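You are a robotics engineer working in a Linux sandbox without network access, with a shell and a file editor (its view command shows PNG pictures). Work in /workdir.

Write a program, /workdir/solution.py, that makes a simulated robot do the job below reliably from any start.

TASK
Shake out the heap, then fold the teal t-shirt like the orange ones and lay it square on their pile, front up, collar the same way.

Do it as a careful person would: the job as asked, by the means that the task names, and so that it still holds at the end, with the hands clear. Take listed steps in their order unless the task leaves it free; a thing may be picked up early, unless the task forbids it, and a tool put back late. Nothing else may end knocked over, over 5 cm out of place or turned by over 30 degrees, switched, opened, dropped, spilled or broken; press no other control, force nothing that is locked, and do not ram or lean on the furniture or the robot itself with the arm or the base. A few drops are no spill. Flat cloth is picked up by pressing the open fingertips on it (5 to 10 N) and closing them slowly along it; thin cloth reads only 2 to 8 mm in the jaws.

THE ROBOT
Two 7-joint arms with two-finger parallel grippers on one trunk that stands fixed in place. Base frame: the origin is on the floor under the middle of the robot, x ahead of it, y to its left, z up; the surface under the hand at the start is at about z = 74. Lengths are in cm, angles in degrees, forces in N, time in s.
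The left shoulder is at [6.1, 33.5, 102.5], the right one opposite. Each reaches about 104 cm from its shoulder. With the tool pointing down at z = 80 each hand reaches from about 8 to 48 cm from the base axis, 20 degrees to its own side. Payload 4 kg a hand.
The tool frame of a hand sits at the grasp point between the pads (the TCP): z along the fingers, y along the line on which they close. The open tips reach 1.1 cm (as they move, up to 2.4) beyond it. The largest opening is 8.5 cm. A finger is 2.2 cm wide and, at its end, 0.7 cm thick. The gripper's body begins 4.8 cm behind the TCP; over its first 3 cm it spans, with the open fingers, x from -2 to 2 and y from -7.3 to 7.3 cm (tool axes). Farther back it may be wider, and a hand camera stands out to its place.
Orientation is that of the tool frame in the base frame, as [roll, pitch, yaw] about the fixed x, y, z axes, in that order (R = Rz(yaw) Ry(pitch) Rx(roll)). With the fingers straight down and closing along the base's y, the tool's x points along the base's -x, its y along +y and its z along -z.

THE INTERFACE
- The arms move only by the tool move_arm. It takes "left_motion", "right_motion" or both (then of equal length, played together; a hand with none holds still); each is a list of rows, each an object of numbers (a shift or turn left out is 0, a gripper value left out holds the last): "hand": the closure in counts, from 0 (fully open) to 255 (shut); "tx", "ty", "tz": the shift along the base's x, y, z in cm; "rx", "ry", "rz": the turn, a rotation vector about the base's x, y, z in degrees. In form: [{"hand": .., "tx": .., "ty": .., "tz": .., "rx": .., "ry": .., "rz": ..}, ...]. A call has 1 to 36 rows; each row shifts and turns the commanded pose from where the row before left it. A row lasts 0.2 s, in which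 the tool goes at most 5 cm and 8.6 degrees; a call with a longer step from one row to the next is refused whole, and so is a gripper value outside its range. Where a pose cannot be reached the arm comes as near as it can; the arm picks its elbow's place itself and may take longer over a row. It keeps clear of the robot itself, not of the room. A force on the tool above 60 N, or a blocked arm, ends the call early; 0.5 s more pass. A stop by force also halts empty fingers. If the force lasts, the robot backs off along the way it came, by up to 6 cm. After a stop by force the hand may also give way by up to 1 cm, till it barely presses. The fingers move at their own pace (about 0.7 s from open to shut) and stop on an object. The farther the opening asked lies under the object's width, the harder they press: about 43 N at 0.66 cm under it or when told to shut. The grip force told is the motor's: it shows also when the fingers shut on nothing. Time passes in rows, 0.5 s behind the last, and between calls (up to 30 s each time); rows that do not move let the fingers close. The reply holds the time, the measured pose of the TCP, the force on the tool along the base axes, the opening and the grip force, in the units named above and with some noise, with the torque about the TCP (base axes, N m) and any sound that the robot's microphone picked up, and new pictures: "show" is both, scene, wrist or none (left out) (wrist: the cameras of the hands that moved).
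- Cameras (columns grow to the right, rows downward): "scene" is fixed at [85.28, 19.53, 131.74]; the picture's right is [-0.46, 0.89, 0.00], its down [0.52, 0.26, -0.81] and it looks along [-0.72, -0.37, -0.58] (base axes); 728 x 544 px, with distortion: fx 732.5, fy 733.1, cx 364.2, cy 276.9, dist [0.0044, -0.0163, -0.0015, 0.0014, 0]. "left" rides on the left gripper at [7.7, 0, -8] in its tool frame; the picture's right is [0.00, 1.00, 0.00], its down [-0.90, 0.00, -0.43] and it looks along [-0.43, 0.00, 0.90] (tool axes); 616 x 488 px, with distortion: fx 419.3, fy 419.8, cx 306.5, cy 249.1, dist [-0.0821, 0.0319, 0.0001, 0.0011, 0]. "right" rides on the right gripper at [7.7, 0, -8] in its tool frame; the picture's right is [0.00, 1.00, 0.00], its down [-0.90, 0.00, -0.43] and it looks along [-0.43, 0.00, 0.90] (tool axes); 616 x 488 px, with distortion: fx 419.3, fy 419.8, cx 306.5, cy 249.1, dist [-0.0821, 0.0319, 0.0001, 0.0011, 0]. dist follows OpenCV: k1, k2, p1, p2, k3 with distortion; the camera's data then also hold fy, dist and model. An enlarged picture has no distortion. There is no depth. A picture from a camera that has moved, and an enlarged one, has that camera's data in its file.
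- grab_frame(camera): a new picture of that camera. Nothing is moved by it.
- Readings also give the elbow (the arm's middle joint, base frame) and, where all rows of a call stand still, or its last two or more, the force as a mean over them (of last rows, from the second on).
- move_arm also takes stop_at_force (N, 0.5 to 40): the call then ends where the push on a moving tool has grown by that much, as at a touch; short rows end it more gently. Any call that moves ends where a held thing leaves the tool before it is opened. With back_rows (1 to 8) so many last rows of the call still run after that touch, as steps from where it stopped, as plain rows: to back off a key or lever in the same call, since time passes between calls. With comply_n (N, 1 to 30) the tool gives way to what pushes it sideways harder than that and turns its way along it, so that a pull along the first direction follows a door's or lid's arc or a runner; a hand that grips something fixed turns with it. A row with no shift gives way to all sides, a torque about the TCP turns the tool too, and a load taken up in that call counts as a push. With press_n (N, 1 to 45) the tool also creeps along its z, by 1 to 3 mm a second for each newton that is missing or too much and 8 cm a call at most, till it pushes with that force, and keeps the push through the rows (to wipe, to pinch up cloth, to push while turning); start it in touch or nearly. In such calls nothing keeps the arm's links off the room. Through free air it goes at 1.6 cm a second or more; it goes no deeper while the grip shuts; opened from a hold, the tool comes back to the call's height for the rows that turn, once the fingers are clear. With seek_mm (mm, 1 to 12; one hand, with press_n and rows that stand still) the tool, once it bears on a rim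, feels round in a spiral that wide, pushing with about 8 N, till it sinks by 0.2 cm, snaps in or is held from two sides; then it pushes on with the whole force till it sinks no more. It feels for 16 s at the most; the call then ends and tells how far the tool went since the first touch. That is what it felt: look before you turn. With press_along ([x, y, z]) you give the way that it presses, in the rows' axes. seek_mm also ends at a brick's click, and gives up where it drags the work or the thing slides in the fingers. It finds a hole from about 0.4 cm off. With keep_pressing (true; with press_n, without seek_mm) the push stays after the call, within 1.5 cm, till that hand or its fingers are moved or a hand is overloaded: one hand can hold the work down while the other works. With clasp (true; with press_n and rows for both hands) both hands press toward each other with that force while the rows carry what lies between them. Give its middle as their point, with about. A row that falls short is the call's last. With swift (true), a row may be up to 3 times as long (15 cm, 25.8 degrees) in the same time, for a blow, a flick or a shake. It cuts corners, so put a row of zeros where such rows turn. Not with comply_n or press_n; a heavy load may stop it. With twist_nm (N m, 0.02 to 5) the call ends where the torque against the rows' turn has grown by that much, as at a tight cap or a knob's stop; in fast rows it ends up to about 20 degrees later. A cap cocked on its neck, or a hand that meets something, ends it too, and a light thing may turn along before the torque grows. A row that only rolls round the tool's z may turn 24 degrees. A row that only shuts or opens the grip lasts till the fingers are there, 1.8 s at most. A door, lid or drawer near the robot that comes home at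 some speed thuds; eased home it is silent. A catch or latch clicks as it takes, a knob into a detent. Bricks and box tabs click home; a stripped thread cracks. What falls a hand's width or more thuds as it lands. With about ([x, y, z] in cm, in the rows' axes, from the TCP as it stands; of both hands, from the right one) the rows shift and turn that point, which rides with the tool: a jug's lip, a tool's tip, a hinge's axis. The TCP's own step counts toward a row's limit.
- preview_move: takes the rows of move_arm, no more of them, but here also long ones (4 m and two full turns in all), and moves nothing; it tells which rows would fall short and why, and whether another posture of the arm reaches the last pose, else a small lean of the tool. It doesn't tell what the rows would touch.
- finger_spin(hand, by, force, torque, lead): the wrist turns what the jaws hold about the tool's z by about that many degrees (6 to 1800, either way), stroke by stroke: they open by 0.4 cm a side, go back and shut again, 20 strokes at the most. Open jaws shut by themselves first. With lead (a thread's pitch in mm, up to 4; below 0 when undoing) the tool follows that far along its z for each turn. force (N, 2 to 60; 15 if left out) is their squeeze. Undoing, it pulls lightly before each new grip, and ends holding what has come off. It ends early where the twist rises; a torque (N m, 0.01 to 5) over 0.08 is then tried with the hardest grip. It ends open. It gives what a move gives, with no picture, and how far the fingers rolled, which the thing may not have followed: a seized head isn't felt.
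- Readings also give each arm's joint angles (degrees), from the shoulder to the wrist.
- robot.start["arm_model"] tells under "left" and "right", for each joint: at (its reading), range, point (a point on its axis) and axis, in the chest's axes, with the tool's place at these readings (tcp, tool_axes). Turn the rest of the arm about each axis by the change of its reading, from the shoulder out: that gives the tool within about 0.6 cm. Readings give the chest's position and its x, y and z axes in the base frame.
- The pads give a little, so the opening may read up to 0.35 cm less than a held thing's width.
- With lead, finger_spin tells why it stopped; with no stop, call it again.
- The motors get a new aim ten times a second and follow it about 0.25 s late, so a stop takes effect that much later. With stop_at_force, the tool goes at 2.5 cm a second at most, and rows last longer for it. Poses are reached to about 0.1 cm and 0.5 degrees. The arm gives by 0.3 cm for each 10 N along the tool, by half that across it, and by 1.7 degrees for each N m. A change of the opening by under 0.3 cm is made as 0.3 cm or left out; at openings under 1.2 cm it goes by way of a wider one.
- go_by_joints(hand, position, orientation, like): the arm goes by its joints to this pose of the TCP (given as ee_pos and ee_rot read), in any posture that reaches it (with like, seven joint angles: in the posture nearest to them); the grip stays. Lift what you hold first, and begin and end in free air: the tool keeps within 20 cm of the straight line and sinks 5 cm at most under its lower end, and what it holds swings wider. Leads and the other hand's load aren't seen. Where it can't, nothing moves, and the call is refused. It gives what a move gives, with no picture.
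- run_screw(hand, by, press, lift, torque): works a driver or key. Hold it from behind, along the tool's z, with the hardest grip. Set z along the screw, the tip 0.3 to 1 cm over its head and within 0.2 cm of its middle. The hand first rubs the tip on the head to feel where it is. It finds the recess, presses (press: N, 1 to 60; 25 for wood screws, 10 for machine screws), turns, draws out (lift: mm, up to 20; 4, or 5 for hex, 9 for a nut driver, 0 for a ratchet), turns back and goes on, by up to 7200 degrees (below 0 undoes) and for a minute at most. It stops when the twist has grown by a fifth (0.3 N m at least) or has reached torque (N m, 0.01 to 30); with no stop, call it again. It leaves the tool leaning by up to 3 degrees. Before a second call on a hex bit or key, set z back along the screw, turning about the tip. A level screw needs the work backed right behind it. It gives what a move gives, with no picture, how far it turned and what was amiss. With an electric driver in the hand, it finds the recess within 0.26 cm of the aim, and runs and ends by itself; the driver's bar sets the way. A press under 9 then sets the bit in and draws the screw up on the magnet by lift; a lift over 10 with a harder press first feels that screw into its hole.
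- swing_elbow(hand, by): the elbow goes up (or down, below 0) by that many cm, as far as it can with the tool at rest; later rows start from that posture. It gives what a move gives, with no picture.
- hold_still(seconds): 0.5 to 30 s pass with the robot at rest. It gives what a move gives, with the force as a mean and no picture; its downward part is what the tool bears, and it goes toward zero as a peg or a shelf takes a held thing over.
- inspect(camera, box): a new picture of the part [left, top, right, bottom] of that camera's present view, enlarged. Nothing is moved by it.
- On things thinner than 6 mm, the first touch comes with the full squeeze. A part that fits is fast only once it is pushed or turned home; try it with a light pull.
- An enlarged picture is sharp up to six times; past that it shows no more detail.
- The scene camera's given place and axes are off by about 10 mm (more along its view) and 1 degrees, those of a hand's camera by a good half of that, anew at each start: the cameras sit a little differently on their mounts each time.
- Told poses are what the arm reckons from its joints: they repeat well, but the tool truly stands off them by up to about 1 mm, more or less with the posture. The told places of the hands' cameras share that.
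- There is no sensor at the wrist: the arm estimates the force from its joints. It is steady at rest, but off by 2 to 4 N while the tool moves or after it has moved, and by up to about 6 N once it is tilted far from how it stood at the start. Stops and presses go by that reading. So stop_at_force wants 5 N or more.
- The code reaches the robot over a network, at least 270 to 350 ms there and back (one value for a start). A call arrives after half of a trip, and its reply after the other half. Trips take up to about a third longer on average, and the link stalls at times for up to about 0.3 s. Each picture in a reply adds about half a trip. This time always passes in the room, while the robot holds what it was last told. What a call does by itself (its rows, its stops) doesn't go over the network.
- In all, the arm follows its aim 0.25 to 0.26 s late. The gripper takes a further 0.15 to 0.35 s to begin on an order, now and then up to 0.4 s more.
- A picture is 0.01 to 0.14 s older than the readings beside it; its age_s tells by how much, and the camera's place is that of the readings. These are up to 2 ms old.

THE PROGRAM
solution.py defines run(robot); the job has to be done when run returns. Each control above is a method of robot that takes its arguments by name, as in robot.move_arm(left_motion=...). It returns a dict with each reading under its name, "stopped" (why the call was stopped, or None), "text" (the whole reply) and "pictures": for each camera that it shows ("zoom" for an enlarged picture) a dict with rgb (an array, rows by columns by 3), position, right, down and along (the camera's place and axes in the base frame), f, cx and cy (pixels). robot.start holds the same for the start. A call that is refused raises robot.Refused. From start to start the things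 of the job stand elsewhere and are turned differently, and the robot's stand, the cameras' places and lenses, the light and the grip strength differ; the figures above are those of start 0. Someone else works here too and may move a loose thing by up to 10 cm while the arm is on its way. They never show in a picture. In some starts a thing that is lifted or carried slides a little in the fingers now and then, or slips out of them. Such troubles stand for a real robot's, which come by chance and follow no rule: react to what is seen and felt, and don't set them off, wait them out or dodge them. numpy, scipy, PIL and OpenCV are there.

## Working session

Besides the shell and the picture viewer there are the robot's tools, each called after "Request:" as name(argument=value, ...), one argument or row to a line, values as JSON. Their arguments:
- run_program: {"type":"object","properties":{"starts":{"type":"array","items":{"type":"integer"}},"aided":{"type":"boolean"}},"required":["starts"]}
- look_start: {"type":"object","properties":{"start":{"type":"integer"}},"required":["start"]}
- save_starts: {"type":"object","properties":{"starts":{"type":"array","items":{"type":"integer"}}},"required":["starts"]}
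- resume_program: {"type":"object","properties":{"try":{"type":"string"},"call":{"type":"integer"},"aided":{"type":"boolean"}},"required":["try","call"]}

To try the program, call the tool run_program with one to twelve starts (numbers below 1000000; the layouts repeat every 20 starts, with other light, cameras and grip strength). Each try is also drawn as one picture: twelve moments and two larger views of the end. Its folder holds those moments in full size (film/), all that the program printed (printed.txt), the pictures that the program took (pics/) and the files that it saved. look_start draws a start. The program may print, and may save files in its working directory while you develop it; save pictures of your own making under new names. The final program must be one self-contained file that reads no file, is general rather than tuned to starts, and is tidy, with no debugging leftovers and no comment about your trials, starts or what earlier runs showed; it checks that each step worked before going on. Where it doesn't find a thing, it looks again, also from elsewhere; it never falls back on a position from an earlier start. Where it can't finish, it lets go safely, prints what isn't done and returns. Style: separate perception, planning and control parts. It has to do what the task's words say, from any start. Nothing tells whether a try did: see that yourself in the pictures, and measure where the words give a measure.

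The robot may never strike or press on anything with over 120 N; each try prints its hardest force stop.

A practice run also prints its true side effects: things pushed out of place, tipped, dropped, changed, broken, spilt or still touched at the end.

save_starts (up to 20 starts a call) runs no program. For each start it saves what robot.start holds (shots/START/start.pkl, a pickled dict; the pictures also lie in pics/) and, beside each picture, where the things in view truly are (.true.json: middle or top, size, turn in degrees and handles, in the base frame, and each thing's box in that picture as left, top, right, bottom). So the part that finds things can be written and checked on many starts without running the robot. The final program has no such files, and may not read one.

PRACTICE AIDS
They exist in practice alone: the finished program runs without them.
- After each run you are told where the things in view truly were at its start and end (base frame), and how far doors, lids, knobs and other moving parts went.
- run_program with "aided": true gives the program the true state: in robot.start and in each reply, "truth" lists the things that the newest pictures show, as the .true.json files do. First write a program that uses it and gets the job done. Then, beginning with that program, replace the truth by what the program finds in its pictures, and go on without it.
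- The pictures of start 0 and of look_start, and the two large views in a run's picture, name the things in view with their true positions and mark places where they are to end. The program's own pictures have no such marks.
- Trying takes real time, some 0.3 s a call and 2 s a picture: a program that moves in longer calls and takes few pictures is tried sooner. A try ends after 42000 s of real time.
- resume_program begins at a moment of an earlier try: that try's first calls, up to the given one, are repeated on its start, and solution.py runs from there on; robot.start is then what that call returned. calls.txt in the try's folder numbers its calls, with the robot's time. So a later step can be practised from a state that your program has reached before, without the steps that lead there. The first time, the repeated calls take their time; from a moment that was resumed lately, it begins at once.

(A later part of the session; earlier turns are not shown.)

```bash
cd /workdir && cat src/c_arms.py src/d_handlings.py
```

```text
# ----------------------------------------------------------------------------
# Planning: from fingertip tracks to poses of the hands
# ----------------------------------------------------------------------------
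# A waypoint is (x, y, fingertip height, heading of the closing line, wished lean x and y).
# A pose is (x, y, z of the TCP, yaw of the hand's camera, lean x and y); the lean is
# the angle by which the fingers point along x and y instead of straight down.

SHOULDERS = {side: np.array([6.0, 33.5 * OUTWARD[side], 102.5]) for side in SIDES}
UPPER_ARM, FOREARM, HAND, FINGERTIP = 42.1, 31.4, 31.0, 2.3
FULLY_OPEN, RELEASE_OPENING = 8.5, 3.0
WRIST_ROLL = (-160.0, 153.0)
LEAN_CHANGES = np.array(list(product(np.arange(-70, 71, 2.0), repeat=2)))

LOOK_POSES = {side: np.array([47, 15 * OUTWARD[side], 126, 0, 25, 0.0]) for side in SIDES}
REST_POSES = {side: np.array([44, 31 * OUTWARD[side], 124, 0, 20, 0.0]) for side in SIDES}


def waypoint(xy, height, across, lean=(0, 0)):
    return np.array([*xy, height, across, *lean], float)


def tilting(lean):
    lean = np.asarray(lean)
    return Rotation.from_rotvec(np.stack([lean[..., 1], -lean[..., 0], 0 * lean[..., 0]], axis=-1), degrees=True)


def rotation_of(pose):
    return tilting(pose[4:]) * Rotation.from_euler("xz", [180, pose[3]], degrees=True)


def pose_of(position, angles, yaw_near):
    """The pose for a TCP reading, with its yaw taken nearest to yaw_near."""
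    rotation = Rotation.from_euler("xyz", angles, degrees=True)
    fingers = rotation.apply([0, 0, 1])
    lean = np.degrees(np.arccos(np.clip(-fingers[2], -1, 1))) * unit(fingers[:2])
    yaw = heading((tilting(lean).inv() * rotation).apply([1, 0, 0]))
    return np.array([*position, yaw_near + wrap(yaw - yaw_near), *lean])


def arm_shape(side, tcp, fingers):
    """Wrist and raised elbow, both from the shoulder, for a TCP and the way its fingers point."""
    wrist = tcp - HAND * fingers - SHOULDERS[side]
    span, toward = np.linalg.norm(wrist, axis=-1, keepdims=True), unit(wrist)
    along = (span ** 2 + UPPER_ARM ** 2 - FOREARM ** 2) / (2 * span)
    raised = unit([0, 0, 1] - toward * toward[..., 2:])
    return wrist, along * toward + np.sqrt(np.maximum(UPPER_ARM ** 2 - along ** 2, 0)) * raised


def reaching(side, point, pinching):
    """The pose for a waypoint that leans as little more than wished as the arm needs, or None.

    A pinch leans about its closing line if it can, so that both fingertips touch.
    """
    leans = point[4:] + LEAN_CHANGES
    fingers = tilting(leans).apply([0, 0, -1])
    tcp = np.array([*point[:2], TABLE_Z + point[2]]) - FINGERTIP * fingers
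    wrist, elbow = arm_shape(side, tcp, fingers)
    span = np.linalg.norm(wrist, axis=1)
    bend = np.degrees(np.arccos(np.clip(np.sum(unit(wrist - elbow) * fingers, axis=1), -1, 1)))
    cost = np.sum(LEAN_CHANGES ** 2, axis=1) + 8 * pinching * (LEAN_CHANGES @ direction(point[3])) ** 2
    cost[(span > 71) | (span < 27) | (bend > 104) | (np.linalg.norm(leans, axis=1) > 70)] = np.inf
    best = cost.argmin()
    return np.array([*tcp[best], point[3], *leans[best]]) if np.isfinite(cost[best]) else None


def outer_elbow(side, poses, wrist_roll):
    """The y that an elbow may swing out to; it swings as the camera is rolled inward."""
    wrist, elbow = arm_shape(side, poses[:, :3], tilting(poses[:, 4:]).apply([0, 0, -1]))
    swing = 5 + 12 * np.clip(-wrist_roll / 110, 0, 1)
    return SHOULDERS[side][1] + elbow[:, 1] + OUTWARD[side] * swing * unit(wrist[:, :2])[:, 0]


def gripper_balls(pose, opening):
    """Balls (x, y, height above the table, radius) that cover a gripper and its camera."""
    finger = [[0, opening / 2 + 0.1, 1.4, 0.9], [0, opening / 2 + 1.0, -1.8, 1.3],
              [0, 3.9 + 0.2 * opening, -6.0, 1.7], [7.7, 3.3, -8.5, 2.2]]
    balls = np.array([*finger, *(np.array(finger) * [1, -1, 1, 1]), [7.7, 0, -8.5, 2.2], [0, 0, -11, 4.2]])
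    return np.column_stack([pose[:3] + rotation_of(pose).apply(balls[:, :3]) - [0, 0, TABLE_Z], balls[:, 3]])


def passage(start, end):
    """Steps from one pair of poses to another, on which the hands go round each other."""
    end = {**start, **end}
    middle = {side: (start[side] + end[side]) / 2 for side in SIDES}
    apart = (middle["left"] - middle["right"])[:2]
    spacing = max(distance(poses["left"][:2], poses["right"][:2]) for poses in (start, end))
    widening = max(0.0, spacing + 4 - np.linalg.norm(apart)) / 2 if spacing < 45 else 0.0
    for side in SIDES:
        middle[side][:2] += OUTWARD[side] * widening * unit(apart)
    return [middle, end]


@dataclass
class Handling:
    """One piece of work on the cloth: a track of waypoints for each hand that takes part.

    A track begins where the hand pinches. The hand opens before the last two waypoints.
    """
    name: str
    tracks: np.ndarray
    opening: float
    thickness: float = 0.4      # of the cloth at the pinch, at most
    twist: float = 10.0         # by which a hand may turn less than its track
    hanging: int = 0            # the waypoint at which the cloth is to hang free for a moment
    shake: bool = False
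    onto: tuple = ()            # things that the cloth lies on or is to be laid on

    def deeper(self, depth):
        """The same with the pinches so much farther inside the cloth."""
        tracks = self.tracks.copy()
        tracks[:, :2, :2] -= depth * direction(tracks[:, 0, 3]).T[:, None]
        return replace(self, tracks=tracks)


@dataclass
class Plan:
    """A handling with a hand and its poses chosen for each track."""
    handling: Handling
    poses: dict

    def steps(self, start, stop=None):
        return [{side: poses[index] for side, poses in self.poses.items()}
                for index in range(self.handling.tracks.shape[1])[start:stop]]

    def above(self, height):
        """The poses so high over the pinch."""
        return {side: poses[0] + [0, 0, height, 0, 0, 0] for side, poses in self.poses.items()}

    @property
    def approach(self):
        return passage(LOOK_POSES, {**REST_POSES, **self.above(13)})

    @property
    def route(self):
        """Both hands' poses from the looking poses through the work and back."""
        work = [{**REST_POSES, **step} for step in self.steps(0)]
        return [LOOK_POSES, *self.approach, *work, *passage(work[-1], LOOK_POSES)]


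def keeps_clear(poses, handling, room):
    """Whether a gripper keeps off the things on the table, and pinches over the table."""
    openings = [0.5] * (len(poses) - 4) + [RELEASE_OPENING] * 3
    way = [(poses[0] + [0, 0, height, 0, 0, 0], handling.opening) for height in (0, 3, 6)]
    for start, end, opening in zip(poses, poses[1:], openings):
        way += [(pose, opening) for pose in np.linspace(start, end, 4)[1:] if pose[2] < TABLE_Z + 16]
    balls = np.array([gripper_balls(pose, opening) for pose, opening in way])
    return room.clearance(balls, handling.onto).min() > 0.3 and balls[0, [0, 4], 0].min() > room.table_edge + 0.4


def keeps_apart(plan):
    """Whether the grippers and their cameras keep off each other all the way."""
    route = plan.route
    for start, end in zip(route, route[1:]):
        for share in np.arange(1, 6) / 5:
            left, right = (gripper_balls(start[side] + share * (end[side] - start[side]), plan.handling.opening)
                           for side in SIDES)
            if (distance(left[:, None, :3], right[:, :3]) - left[:, None, 3] - right[:, 3]).min() < 1.5:
                return False
    return True


def arms_gap(plan):
    """How near a forearm comes to the other arm, if both elbows are raised."""
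    if len(plan.poses) < 2:
        return np.inf
    limbs = []
    for side, poses in plan.poses.items():
        poses = np.vstack([poses, plan.above(13)[side]])
        fingers = tilting(poses[:, 4:]).apply([0, 0, -1])
        wrist, elbow = arm_shape(side, poses[:, :3], fingers)
        limbs.append(SHOULDERS[side] + np.array([*np.linspace(elbow, wrist, 6), wrist + 8 * fingers, wrist + 16 * fingers]))
    return distance(limbs[0][:, None], limbs[1]).min()


def track_poses(side, track, handling, room):
    """Cost and poses of each way round in which a hand can follow a track freely.

    A hand whose camera is in the way may tip that camera up.
    """
    for camera, tipping in product((-90, 90), (0, 20)):
        tipped = track + [[0, 0, 0, 0, *(tipping * direction(across + camera))] for across in track[:, 3]]
        poses = [reaching(side, point, index == 0) for index, point in enumerate(tipped)]
        if any(pose is None for pose in poses) or abs(poses[0][4:] @ direction(track[0, 3])) > 12:
            continue
        poses = np.array(poses)
        bearings = np.array([heading(pose[:3] - SHOULDERS[side]) for pose in poses])
        wished_roll = OUTWARD[side] * (track[:, 3] + camera - bearings)
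        wished_roll -= 360 * round((wished_roll.min() + wished_roll.max()) / 720)
        wrist_roll = np.clip(wished_roll, *WRIST_ROLL)
        poses[:, 3] = bearings + OUTWARD[side] * wrist_roll
        twist, elbow_room = np.abs(wished_roll - wrist_roll).max(), outer_elbow(side, poses, wrist_roll).min() - room.wall
        if twist <= handling.twist and elbow_room > 4 and keeps_clear(poses, handling, room):
            leaning = np.abs(poses[:, 4:] - track[:, 4:]).max(axis=0).sum()
            crossing = max(0.0, -(OUTWARD[side] * poses[:, 1]).min())
            yield np.abs(wrist_roll).max() / 10 + twist + leaning + crossing + 3 * max(0.0, 10 - elbow_room), poses


def plans_for(handling, room):
    """The ways in which the hands can do a handling without meeting anything, easiest first."""
    found = []
    for sides in permutations(SIDES, len(handling.tracks)):
        if len(sides) == 2:
            apart = unit((handling.tracks[0] - handling.tracks[1])[:, :2]) * OUTWARD[sides[0]]
            if apart[:, 1].min() < -0.45:
                continue
        choices = [list(track_poses(side, track, handling, room)) for side, track in zip(sides, handling.tracks)]
        for choice in product(*choices):
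            costs, poses = zip(*choice)
            plan = Plan(handling, dict(zip(sides, poses)))
            found.append((sum(costs) + 6 * max(0.0, 16 - arms_gap(plan)), plan))
    return filter(keeps_apart, (plan for _, plan in sorted(found, key=lambda item: item[0])))


# ----------------------------------------------------------------------------
# Planning: what the fingertips do with the cloth
# ----------------------------------------------------------------------------

@dataclass
class Bite:
    """How open jaws stand on an edge: their opening, and how far the outer finger is outside it."""
    opening: float
    outside: float

    @property
    def depth(self):
        return self.opening - self.outside

    def at(self, edge, outward, height=0.0):
        return waypoint(edge - (self.opening / 2 - self.outside) * direction(outward), height, outward)


THIN_BITE, THICK_BITE = Bite(3.6, 0.2), Bite(4.8, 0.6)
HANG_HEIGHT = 60.0
FOLDED_HEIGHT = 2.0
FLAP_SLACK = (4.8, 2.0)     # by which the fingertips stop short of the mirrored cuff and seam
HEM_SLACK = 3.0             # the same for the hem


def letting_go(track, way, sweep):
    """A track with the waypoints on which the opened hand sweeps the edge flat along way, and rises."""
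    return [*track, *(track[-1] + [*(sweep * way), rise, 0, 0, 0] for rise in (0.2, 12))]


def footprint(outline, pinches):
    """Balls that cover a cloth's outline and the grippers at its (edge, outward) pinches."""
    balls = [[*point, 1.6, 0.0] for point in resample(outline, 2.5)[0]]
    for edge, outward in pinches:
        pose = np.array([*THIN_BITE.at(np.array(edge), outward)[:2], TABLE_Z + FINGERTIP, outward + 90, 0, 0])
        balls += list(gripper_balls(pose, THIN_BITE.opening)[[0, 1, 2, 4, 5, 6]])
    return np.array(balls)


def roomiest(room, balls, angles):
    """The frame near the robot in which a footprint keeps clearest of everything."""
    places = np.array(list(product(np.arange(0, 13.0), np.arange(-36, 12.0))))
    best, place = -np.inf, None
    for angle in angles:
        turned = Frame(np.zeros(2), angle).to_world(balls[:, :2])
        origins = places + [room.table_edge + 3.5 - turned[:, 0].min(), 0]
        laid = np.dstack([origins[:, None] + turned, np.broadcast_to(balls[:, 2:], (len(origins), len(balls), 2))])
        crowding = np.log(np.exp(-room.clearance(laid) / 1.5).sum(axis=1) + 0.1)
        score = -1.5 * crowding - 0.25 * np.abs(room.table_edge + places[:, 0] - 24)
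        if score.max() > best:
            best, place = score.max(), Frame(origins[score.argmax()], angle)
    return place


def folding_place(room):
    """Where the open shirt is to lie, collar toward the robot, with room to fold it."""
    pinches = [(mirrored(spot, flank), 90 * flank) for spot in (CUFF, SEAM_END) for flank in FLANKS]
    return roomiest(room, footprint(SHIRT_OUTLINE, pinches), np.arange(-12, 21, 4.0))


def turning_place(room):
    """Where the shirt can lie crosswise, halfway through a turn that is too far for one go."""
    outline = np.clip(SHIRT_OUTLINE, [0, -19], [36, 19])
    return roomiest(room, footprint(outline, [(on_top_edge(15 * flank), 180) for flank in FLANKS]), (80, 90, 100))


def draping(depth):
    """Distance still to go and height, as cloth that hangs so deep is laid down on the table."""
    return [(depth + 2, depth + 8), (depth + 0.5, depth), (depth - 8, depth - 4.5), (8, 11.5), (2, 3.5), (0, 1.0)]


HANGING = 4     # the waypoint of a lay at which the cloth hangs free


def lay_tracks(pinches, centre, turn, way, profile, slack):
    """Tracks that lift two pinched points, turn them together and lay the cloth along way."""
    pinches = np.array(pinches)
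    start = pinches[:, :2].mean(axis=0)
    spread = pinches[:, :2] - start
    spread -= slack / 2 * unit(spread)
    hanging, top, first = centre - profile[0][0] * way, profile[0][1], pinches[0, 2] + 7
    course = [(start + share * (hanging - start), share * turn, first + rise * (top - first))
              for share, rise in ((0, 0), (0.3, 0.55), (0.65, 0.9))]
    course += [(centre - ahead * way, turn, height) for ahead, height in profile]
    return [[pinch] + [waypoint(Frame(place, angle).to_world(offset), height, pinch[3] + angle)
                       for place, angle, height in course] for pinch, offset in zip(pinches, spread)]


def hang_and_trail(room, tips, thickness, level=0.0, onto=()):
    """Hang the cloth from a tip, shake it and trail it on the table, so that its lowest tip lies free."""
    length, bite = 52.0, THIN_BITE if thickness < 1 else THICK_BITE
    trail = np.array([[0, 1], [25, 8], [length + 3, 5], [length + 3, -5], [25, -8], [0, -1]])
    place = roomiest(room, footprint(trail, [((0, 0), 180), ((length, 0), 0)]), (30, 40, 50))
    way = -direction(place.angle)
    for tip, outward in tips:
        pinch = bite.at(tip, outward, level)
        across = outward + wrap(heading(way) - outward, 90)
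        track = [pinch, pinch + [0, 0, 14, 0, 0, 0], waypoint(place.origin - 38 * way, HANG_HEIGHT, across)]
        track += [waypoint(place.origin - ahead * way, height, across)
                  for ahead, height in ((length + 3, length - 4), (9, 14), (2, 2.0))]
        yield Handling("shake out", np.array([letting_go(track, way, 1.5)]), bite.opening, thickness,
                       twist=40.0, hanging=2, shake=True, onto=onto)


def stretch_and_lay(room, ends):
    """Lift two far ends, shake the cloth between them and lay it toward the robot."""
    half, depth = distance(ends[0][0], ends[1][0]) / 2, 29.0
    shape = np.array([[0, half], [16, half - 3], [depth, 10], [depth, -10], [16, 3 - half], [0, -half]])
    later = [(mirrored(spot, flank), 45 * flank) for spot in ((9, 26), (30, 4)) for flank in FLANKS]
    place = roomiest(room, footprint(shape, [((0, half), 90), ((0, -half), -90), *later]), (-20, -10, 0, 10, 20))
    pinches = [THIN_BITE.at(tip, outward) for tip, outward in ends]
    turn = wrap(place.angle + 90 - heading(pinches[0] - pinches[1]), 90)
    profile = [(depth + 3, depth + 18)] + draping(depth)[1:]
    tracks = lay_tracks(pinches, place.origin, turn, -direction(place.angle), profile, slack=THIN_BITE.opening)
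    tracks = [letting_go(track, direction(track[-1][3]), 1.5) for track in tracks]
    yield Handling("stretch", np.array(tracks), THIN_BITE.opening, 1.0, twist=40.0, hanging=HANGING, shake=True)


def lay_open(hold, place, flip):
    """Lift the shirt by a hold and lay it open at a place, turned over or not."""
    pinches = [THIN_BITE.at(edge, hold.outward) for edge in hold.edges]
    spots = hold.spots * [1, -1 if flip else 1] - [hold.sense * THIN_BITE.depth, 0]
    ends, way = place.to_world(spots), hold.sense * direction(place.angle)
    turn = wrap(heading(ends[1] - ends[0]) - heading(hold.edges[1] - hold.edges[0]))
    depth = SHIRT_LENGTH / 2 + abs(spots[:, 0].mean() - SHIRT_LENGTH / 2)
    tracks = lay_tracks(pinches, ends.mean(axis=0), turn, way, draping(depth), slack=0.8)
    return Handling("lay open", np.array([letting_go(track, way, 1.5) for track in tracks]), THIN_BITE.opening,
                    twist=20.0, hanging=HANGING)


def fold_track(pinch, end, level, lean, sweep):
    """The arc on which a pinched edge is turned over to a point, so high above the table."""
    middle, arm = (pinch[:2] + end) / 2, (pinch[:2] - end) / 2
    top = max(0.7 * np.linalg.norm(arm), level + 0.8)
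    track = [pinch, waypoint(pinch[:2], 0.8, pinch[3])]
    for angle in (45, 90, 135, 180):
        along, up = direction(angle)
        height = top * up if angle < 100 else level + (top - level) * up
        track.append(waypoint(middle + along * arm, height, pinch[3], lean * min(angle / 135, 1) * unit(arm)))
    return letting_go(track, -unit(arm), sweep)


def fold_flank(frame, edges, flank, half_width, inset=0.0):
    """Turn one flank, sleeve and all, over onto the shirt's back. The sleeve may be taken inside its edge."""
    tracks = []
    for (down, sideways), slack, inside in zip(frame.to_local(edges), FLAP_SLACK, (inset, 0.0)):
        out = flank * sideways - inside
        pinch = THIN_BITE.at(frame.to_world([down, flank * out]), frame.angle + 90 * flank)
        tracks.append(fold_track(pinch, frame.to_world([down, flank * (2 * half_width - out + slack)]), 1.9, 15.0, 3.0))
    return Handling("fold a flank", np.array(tracks), THIN_BITE.opening)


def fold_in_half(cloth, strip):
    """Turn the hem over onto the shoulders."""
    landing = 2 * FOLDED_SIZE[0] - strip.length + HEM_SLACK
    for half_spacing in (7.0, 7.6):
        spots = np.array([[strip.length, flank * half_spacing] for flank in FLANKS])
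        edges = edge_points(cloth, strip.frame, spots, 0, 3.0)
        if edges is not None:
            tracks = [fold_track(THICK_BITE.at(edge, strip.frame.angle), strip.frame.to_world([landing, sideways]), 2.4, 0, 3.5)
                      for edge, sideways in zip(edges, spots[:, 1])]
            yield Handling("fold in half", np.array(tracks), THICK_BITE.opening, 0.9)


def carry_to_pile(cloth, packet, pile):
    """Lift the face-down packet by its fold and drape it face up on the pile, collar end first."""
    way, depth, level = -direction(pile.frame.angle), packet.size[0] - THICK_BITE.depth, pile.height
    centre = pile.frame.origin + (packet.size[0] / 2 - THICK_BITE.depth) * way
    profile = [(ahead, level + height) for ahead, height in
               ((depth + 4, depth + 7), (depth + 2, depth + 0.5), (depth - 5, depth - 3), (2, 4.2), (0, 2.0))]
    for half_spacing in (7.0, 7.6):
        spots = [[-packet.size[0] / 2, flank * half_spacing] for flank in FLANKS]
        edges = edge_points(cloth, packet.frame, spots, 180, 3.0)
        if edges is not None:
            pinches = [THICK_BITE.at(edge, packet.frame.angle + 180) for edge in edges]
            tracks = lay_tracks(pinches, centre, wrap(pile.frame.angle + 180 - packet.frame.angle), way, profile, slack=0.0)
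            yield Handling("carry to the pile", np.array([letting_go(track, way, 3.5) for track in tracks]),
                           THICK_BITE.opening, 1.0, hanging=HANGING, onto=("orange",))
```

```bash
cd /workdir && cat src/e_control.py src/f_task.py; cat dev/tail.py dev/build.sh dev/xb.sh dev/allflow.sh
```

```text
# ----------------------------------------------------------------------------
# Control
# ----------------------------------------------------------------------------

BRISK, STEADY, SLOW = 4.8, 3.2, 1.3     # cm a row
ROWS_A_CALL = 36
PINCH_FORCE = 7.0
EMPTY_JAWS = 0.08
OUTWARD_POSTURE = [12, 10, -12, 65, 10, 80, -20]


class Interrupted(Exception):
    """A move was stopped, fell short or lost the cloth."""


class Missed(Interrupted):
    """A pinch caught nothing; the cloth lies about as it did."""


def closure(opening):
    return round(255 * (1 - opening / FULLY_OPEN))


class Hands:
    """Moves both arms through poses and tells when that went wrong."""

    def __init__(self, robot):
        self.robot, self.state = robot, robot.start
        self.yaws = {side: 0.0 for side in SIDES}
        self.postures = None

    def poses(self):
        return {side: pose_of(self.state[side + "_ee_pos"], self.state[side + "_ee_rot"], self.yaws[side])
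                for side in SIDES}

    def face_outward(self):
        """Go to the postures in which the wrists can roll far both ways."""
        for side in SIDES:
            pose = LOOK_POSES[side] + [0, 8 * OUTWARD[side], -4, 0, 0, 0]
            angles = rotation_of(pose).as_euler("xyz", degrees=True)
            self.state = self.robot.go_by_joints(hand=side, position=pose[:3].tolist(), orientation=angles.tolist(),
                                                 like=OUTWARD_POSTURE)

    def keep_posture(self):
        """At the looking poses: bring back an elbow that has wandered since the first look."""
        self.postures = self.postures or self.state
        for side in SIDES:
            if distance(self.state[side + "_elbow"], self.postures[side + "_elbow"]) > 2.5:
                self.state = self.robot.go_by_joints(
                    hand=side, position=self.postures[side + "_ee_pos"], orientation=self.postures[side + "_ee_rot"],
                    like=self.postures[side + "_joint angles"])

    def _course(self, legs, turn_a_row):
        """The poses of both hands after each row, for (step, cm a row) legs; the present ones first."""
        course = [self.poses()]
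        for step, pace in legs:
            start, end = course[-1], {**course[-1], **step}
            changes = np.array([end[side] - start[side] for side in SIDES])
            count = max(1, np.linalg.norm(changes[:, :3], axis=1).max() / pace,
                        np.linalg.norm(changes[:, 3:], axis=1).max() / turn_a_row)
            for share in np.linspace(0, 1, int(np.ceil(count)) + 1)[1:]:
                course.append({side: start[side] + share * change for side, change in zip(SIDES, changes)})
        return course

    @staticmethod
    def _rows(course, side):
        rows = []
        for start, end in zip(course, course[1:]):
            turn = (rotation_of(end[side]) * rotation_of(start[side]).inv()).as_rotvec(degrees=True)
            rows.append(dict(zip(("tx", "ty", "tz", "rx", "ry", "rz"), map(float, [*(end[side] - start[side])[:3], *turn]))))
        return rows

    def _play(self, rows, **options):
        self.state = self.robot.move_arm(**{side + "_motion": motion for side, motion in rows.items()}, **options)
        if self.state["stopped"]:
            raise Interrupted(self.state["stopped"])

    def _grip(self, sides, opening):
        self._play({side: [{"hand": closure(opening)}] for side in sides})

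    def move(self, legs, opening=None, **options):
        """Go through (step, cm a row) legs, setting the jaws on the way, and check the arrival."""
        course = self._course(legs, 8.0)
        sides = [side for side in SIDES if any(side in step for step, _ in legs)]
        while len(course) > 1:
            part, course = course[:ROWS_A_CALL + 1], course[ROWS_A_CALL:]
            rows = {side: self._rows(part, side) for side in sides}
            if opening is not None:
                rows = {side: [dict(row, hand=closure(opening)) for row in motion] for side, motion in rows.items()}
            self.yaws = {side: (part[0][side][3] + part[-1][side][3]) / 2 for side in SIDES}
            self._play(rows, **(options if len(course) < 2 else {}))
            self.yaws = {side: part[-1][side][3] for side in SIDES}
            if max(distance(self.poses()[side][:3], part[-1][side][:3]) for side in sides) > 2.5:
                raise Interrupted("a hand fell short")

    def pictures_from(self, poses):
        """Open the hands, go to poses and take the hand cameras' pictures at rest."""
        self.move([(step, BRISK) for step in [*passage(self.poses(), poses), poses]], FULLY_OPEN, show="wrist")
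        return {side: self.state["pictures"][side] for side in poses}

    def can_do(self, plan):
        """Whether the robot's own preview lets both arms through a plan and back."""
        course = self._course([(step, 100.0) for step in plan.route], 100.0)
        for part in (course, course[:-2]):
            try:
                reply = self.robot.preview_move(**{side + "_motion": self._rows(part, side) for side in SIDES})
                return "fall short" not in reply["text"]
            except self.robot.Refused:
                continue
        return False

    def _holding(self, side):
        return EMPTY_JAWS < self.state[side + "_gripper_width"] < RELEASE_OPENING - 0.5

    def _touch_down(self, sides, depth):
        rows = [{"tz": -0.5}] * round(depth / 0.5 - 0.6)
        self.state = self.robot.move_arm(**{side + "_motion": rows for side in sides}, stop_at_force=PINCH_FORCE)

    def _pinch(self, plan):
        handling = plan.handling
        legs = [(step, BRISK) for step in plan.approach] + [(plan.above(handling.thickness + 0.3), SLOW)]
        self.move(legs, handling.opening)
        if handling.thickness > 1.0:
            self._touch_down(plan.poses, handling.thickness)
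        self._play({side: [{}, {}, {"hand": 255}] for side in plan.poses}, press_n=PINCH_FORCE)
        if not all(map(self._holding, plan.poses)):
            raise Missed("a pinch caught nothing")

    def _carry(self, steps):
        low = [min(pose[2] for pose in step.values()) < TABLE_Z + 12 for step in steps]
        self.move([(step, STEADY if slow else BRISK) for step, slow in zip(steps, low)])

    def _shake(self, sides):
        self._play({side: [{"tz": -12}, {"tz": 12}] * 2 + [{}] for side in sides}, swift=True)

    def perform(self, plan):
        """Pinch, carry and let go as planned."""
        hanging = plan.handling.hanging
        self._pinch(plan)
        if hanging:
            self._carry(plan.steps(1, hanging + 1))
        if plan.handling.shake:
            self._shake(plan.poses)
        self._carry(plan.steps(hanging + 1, -2))
        self._grip(plan.poses, RELEASE_OPENING)
        self.move(list(zip(plan.steps(-2), (SLOW, BRISK))))

    def put_back(self, plan):
        """After a mishap: bring cloth that is held in the air over the place that it came from."""
        lifted = [side for side, pose in self.poses().items() if self._holding(side) and pose[2] > TABLE_Z + 14]
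        if lifted:
            with suppress(Interrupted):
                self.move([(step, STEADY) for step in passage(self.poses(), plan.above(13))])

    def let_go(self):
        """Open the jaws and rise clear of everything on the table."""
        for _ in range(3):
            with suppress(Interrupted):
                self._grip(SIDES, RELEASE_OPENING + 1.5)
                risen = {side: pose + [0, 0, max(0.0, TABLE_Z + 20 - pose[2]), 0, 0, 0] for side, pose in self.poses().items()}
                return self.move([(risen, STEADY)])


# ----------------------------------------------------------------------------
# The job
# ----------------------------------------------------------------------------

MOST_HANDLINGS = 45
MOST_LAYS = 5
WIDEST_HOLD = 15.0
CALIBRATION_VIEWS = [(48, 20, 106, -55, 6, -8), (52, 18, 108, 50, 0, 0), (48, 20, 116, -20, 38, -14)]
OTHER_VIEWS = [(42, 16, 120, 0, 12, 0), (48, 30, 122, 0, 25, 0), (58, 20, 118, 0, 35, 0)]


class GiveUp(Exception):
    """The job can't be finished."""


def both_hands(view):
    """The left hand's pose and its mirror image for the right hand."""
    return {side: np.array(view, float) * [1, sign, 1, sign, 1, sign] for side, sign in OUTWARD.items()}


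class Job:
    """Looks, chooses the next handling, has it done and looks again."""

    def __init__(self, robot):
        self.hands = Hands(robot)
        self.shots = [(side, robot.start["pictures"][side]) for side in SIDES]
        self.mounts = dict.fromkeys(SIDES, np.zeros(6))
        self.room = Room()
        self.view = self.cloth = self.pile = None
        self.handlings = 0
        self.shirt_angle = self.folded_flank = 0

    # Looking

    def overhead(self, poses):
        try:
            pictures = self.hands.pictures_from(poses)
        except Interrupted:
            self.hands.let_go()
            pictures = self.hands.pictures_from(poses)
        view = Overhead(remounted(picture, self.mounts[side]) for side, picture in pictures.items())
        self.room.update(view)
        return view

    def search(self, find, what):
        """Find something in the present view, or else from other places."""
        if self.view is None:
            self.view = self.overhead(LOOK_POSES)
            self.hands.keep_posture()
        others = iter(OTHER_VIEWS)
        while (found := find(self.view)) is None:
            other = next(others, None)
            if other is None:
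                raise GiveUp(f"{what} is nowhere to be seen")
            self.view = self.overhead(both_hands(other))
        return found

    def look(self, height):
        self.cloth = self.search(lambda view: find_cloth(view, height), "the teal shirt")

    def view_of_pile(self, height=117):
        place = self.search(lambda view: self.room.things.get("orange"), "the orange pile").frame.origin
        return self.overhead({"left": np.array([max(place[0] - 3.5, 41), place[1], height, 0, 25, 0])})

    def look_at_pile(self):
        for height in (117, 121, 114):
            self.pile = find_pile(self.view_of_pile(height))
            if self.pile:
                return
        raise GiveUp("the top of the orange pile can't be made out")

    def prepare(self):
        """Calibrate the cameras and survey the table."""
        self.hands.face_outward()
        for views in (CALIBRATION_VIEWS, OTHER_VIEWS):
            for poses in [*map(both_hands, views), LOOK_POSES]:
                self.shots += self.hands.pictures_from(poses).items()
            mounts = calibrate_mounts(self.shots)
            if mounts:
                self.mounts = mounts
                break
        self.room.table_edge = self.search(find_table_edge, "the table's edge")
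        self.view_of_pile()

    # Acting

    def choose(self, handlings):
        """The first plan for any of the handlings that the arms can follow."""
        for handling in handlings:
            for plan in islice(plans_for(handling, self.room), 4):
                if self.hands.can_do(plan):
                    return plan
        return None

    def carry_out(self, plan):
        self.handlings += 1
        if self.handlings > MOST_HANDLINGS:
            raise GiveUp("too many steps went wrong")
        self.view = None
        try:
            self.hands.perform(plan)
        except Interrupted as trouble:
            print(f"{plan.handling.name}: {trouble}")
            self.hands.put_back(plan)
            self.hands.let_go()
            raise

    def step(self, options, height):
        """Look and do one of the options that the look gives; whether one was done.

        A pinch that catches nothing is planned anew, a little deeper in the cloth.
        """
        for misses in range(3):
            self.look(height)
            plan = self.choose(handling.deeper(0.6 * misses) for handling in options())
            if plan is None:
                return False
            try:
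                self.carry_out(plan)
                return True
            except Missed:
                continue
            except Interrupted:
                return False
        return False

    # The options at each step; there are none unless the step before has worked

    def hangs(self):
        tips = find_hem_corners(self.cloth) + find_tips(self.cloth)
        return hang_and_trail(self.room, tips, 0.7 if self.cloth.area > 550 else 3.0)

    def stretches(self):
        ends = find_ends(self.cloth)
        return stretch_and_lay(self.room, ends) if distance(ends[0][0], ends[1][0]) > 30 else []

    def face_up(self):
        return find_print(self.view, self.cloth, 0.4) is not None

    def open_lays(self):
        fit, place = ShirtFit.best(self.cloth), folding_place(self.room)
        shoulders, hem = fit.shoulder_hold(WIDEST_HOLD), fit.hem_hold()
        if shoulders:
            yield lay_open(shoulders, place, self.face_up())
            for flip in (self.face_up(), not self.face_up()):
                yield lay_open(shoulders, turning_place(self.room), flip)
        if hem:
            for flip in (self.face_up(), not self.face_up()):
                yield lay_open(hem, place, flip)

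    def flank_folds(self, fit, flank, half_width):
        edges = fit.flank_edges(flank)
        if fit.body_is_flat and edges is not None:
            for inset in (0.0, 1.5, 3.0, 4.5):
                yield fold_flank(fit.frame, edges, flank, half_width, inset)

    def first_flank_folds(self):
        fit = ShirtFit.best(self.cloth)
        self.shirt_angle = fit.frame.angle
        for self.folded_flank in FLANKS:
            yield from self.flank_folds(fit, self.folded_flank, FOLDED_SIZE[1] / 2)

    def second_flank_folds(self):
        fit = ShirtFit.best(self.cloth, self.folded_flank)
        edge = side_edge(self.cloth, fit.frame, self.folded_flank)
        if np.abs(edge - FOLDED_SIZE[1] / 2).max() < 2.0:
            yield from self.flank_folds(fit, -self.folded_flank, (FOLDED_SIZE[1] * 1.5 - np.median(edge)) / 2)

    def half_folds(self):
        strip = Strip.of(self.cloth, self.shirt_angle)
        self.shirt_angle = strip.frame.angle
        excess = strip.widths - FOLDED_SIZE[1]
        if excess.max() < 2.2 and excess[:5].min() > -2.2 and excess.min() > -4.5 and abs(strip.length - SHIRT_LENGTH) < 3:
            yield from fold_in_half(self.cloth, strip)

    def carries(self):
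        packet = Box.around(self.cloth.outline, FOLDED_HEIGHT).headed(self.shirt_angle + 180)
        if np.abs(packet.size - FOLDED_SIZE).max() < 2.4:
            self.look_at_pile()
            yield from carry_to_pile(self.cloth, packet, self.pile)

    # The steps in their order

    def ready_to_fold(self, lays):
        self.look(0.4)
        fit = ShirtFit.best(self.cloth)
        placed = abs(fit.frame.angle) < 35 and not self.face_up()
        return placed and fit.body_is_flat and fit.sleeve_reach() > (19.5 if lays < 3 else 16.5)

    def spread(self):
        """Shake the shirt out and lay it open; whether it then lies face down, ready to be folded."""
        if self.step(self.hangs, 1.0):
            self.step(self.stretches, 0.8)
        for lays in range(1, MOST_LAYS + 1):
            if not self.step(self.open_lays, 0.4):
                return False
            if self.ready_to_fold(lays):
                return True
        return False

    def fold(self):
        return (self.step(self.first_flank_folds, 0.4) and self.step(self.second_flank_folds, 0.5)
                and self.step(self.half_folds, 0.7))

    def stack(self):
        if not self.step(self.carries, 1.2):
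            return False
        self.view_of_pile()
        return True

    def do(self):
        self.prepare()
        while True:
            before = self.handlings
            if self.spread() and self.fold() and self.stack():
                return
            if self.handlings == before:
                raise GiveUp("no part of the shirt can be reached")


def run(robot):
    job = Job(robot)
    try:
        job.do()
    except (GiveUp, Interrupted, robot.Refused) as reason:
        job.hands.let_go()
        print(f"Not done: {reason}")


# ---- development only -------------------------------------------------------
import os, pickle, time
START = int(os.getcwd().split("start")[-1]) if "start" in os.getcwd() else 0
T0 = time.time(); LIMIT = [300.0]; ACTIVE = [0.0]; SEQ = [0]; FAILS = [0]; SCENE = [True]
def _teal(state):
    for t in state.get("truth", []) or []:
        if "teal" in t["name"]: return {k: t[k] for k in t if k not in ("name", "box")}
_play = Hands._play
def play(self, rows, **options):
    n = len(next(iter(rows.values())))
    held = any(self.state[a + "_gripper_width"] < 2.5 for a in SIDES)
    if SCENE[0] and held and "show" not in options and n > 2: options["show"] = "scene"
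    try: _play(self, rows, **options)
    finally:
        s = self.state
        print(f"   t={s['time']} real={time.time()-T0:.0f} n={n} {options} {s['stopped']} |", *(f"{a[0]} {np.round(s[a+'_ee_pos'],1).tolist()} F{s[a+'_contact_force']} w{s[a+'_gripper_width']} g{s[a+'_grasp_force']} q7={s[a+'_joint angles'][6]} el{np.round(s[a+'_elbow']).astype(int).tolist()} |" for a in rows), flush=True)
        if "short" in s["text"]: print("   TEXT", [x for x in s["text"].split("\n") if "short" in x])
Hands._play = play
_perform = Hands.perform
def perform(self, plan):
    if ACTIVE[0] > LIMIT[0]: raise GiveUp("dev time limit")
    if FAILS[0] >= 4: raise GiveUp("dev: failures in a row")
    print("DO", plan.handling.name, {a: (p[0].round(1).tolist(), p[-3].round(1).tolist()) for a, p in plan.poses.items()}, flush=True)
    self.last_plan = (plan.handling.name, plan.poses); t = self.state["time"]; FAILS[0] += 1
    try: _perform(self, plan); FAILS[0] = 0
    finally: ACTIVE[0] += self.state["time"] - t
Hands.perform = perform
_can = Hands.can_do
def can(self, plan):
    ok = _can(self, plan)
    if not ok: print("   preview refuses", plan.handling.name, {a: p[0].round().tolist() for a, p in plan.poses.items()})
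    return ok
Hands.can_do = can
_overhead = Job.overhead
def overhead(self, poses):
    view = _overhead(self, poses); SEQ[0] += 1
    pickle.dump(dict(pictures=view.pictures, truth=self.hands.state.get("truth"), plan=getattr(self.hands, "last_plan", None), edge=self.room.table_edge, mounts=self.mounts,
                     things={k: (b.frame.origin, b.frame.angle, b.size, b.height) for k, b in self.room.things.items()}), open(f"look{SEQ[0]:02d}.pkl", "wb"))
    print("LOOK", SEQ[0], "t", self.hands.state["time"], "active", round(ACTIVE[0]), _teal(self.hands.state), flush=True)
    return view
Job.overhead = overhead
_step = Job.step
def step(self, options, height):
    name = getattr(options, "__name__", "?")
    def told():
        try:
            if name in ("open_lays", "first_flank_folds", "second_flank_folds"):
                fit = ShirtFit.best(self.cloth, self.folded_flank if name[0] == "s" else 0)
                print(f"   fit sc{fit.score:.0f} at", fit.frame.origin.round(1), f"a{fit.frame.angle:.1f} body {np.mean(fit.gaps[ON_BODY & fit.unfolded] < 1.4):.2f} extra {self.cloth.area - fit.covered:.0f} up {self.face_up()}")
                if name[0] != "o": print("   edges", *(side_edge(self.cloth, fit.frame, f).round(1) for f in FLANKS))
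            if name == "half_folds":
                st = Strip.of(self.cloth, self.shirt_angle); print("   strip", st.frame.origin.round(1), round(st.frame.angle, 1), f"len {st.length:.1f} off {st.collar_offset:.1f}", st.widths.round(1))
            if name == "carries":
                b = Box.around(self.cloth.outline).headed(self.shirt_angle + 180); print("   packet", b.frame.origin.round(1), round(b.frame.angle, 1), b.size.round(1), f"fill {self.cloth.area / b.size.prod():.2f}")
        except Exception as e: print("   told failed", repr(e))
        return options()
    done = _step(self, told, height); print("STEP", name, done, flush=True)
    return done
Job.step = step
_run = run
def run(robot):
    try: _run(robot)
    finally: print(" " * 3000)
#!/bin/bash
# usage: build.sh [dev]
cd /workdir
if [ "$1" = dev ]; then cat src/[a-y]_*.py dev/tail.py dev/variant.py > solution.py; else cat src/[a-y]_*.py > solution.py; fi
python -m py_compile solution.py && wc -l solution.py
#!/bin/bash
cd /workdir; cat src/[a-y]_*.py dev/tail.py dev/xbase.py $1 > solution.py; echo '
def run(robot):
    try: experiment(robot)
    finally: print(" " * 3000)' >> solution.py; python -m py_compile solution.py
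#!/bin/bash
# usage: allflow.sh "variants"
for s in $(seq 0 19); do for v in $1; do echo "$s $v"; done; done | OMP_NUM_THREADS=1 xargs -P 2 -L 1 sh -c 'python /workdir/dev/flow.py $0 $1 2>&1 | grep "SUMMARY\|SHORT\|Error\|Not done\|too long" | cut -c1-170 | awk "/SHORT/{n++; if(n>1) next} {print}"'
```

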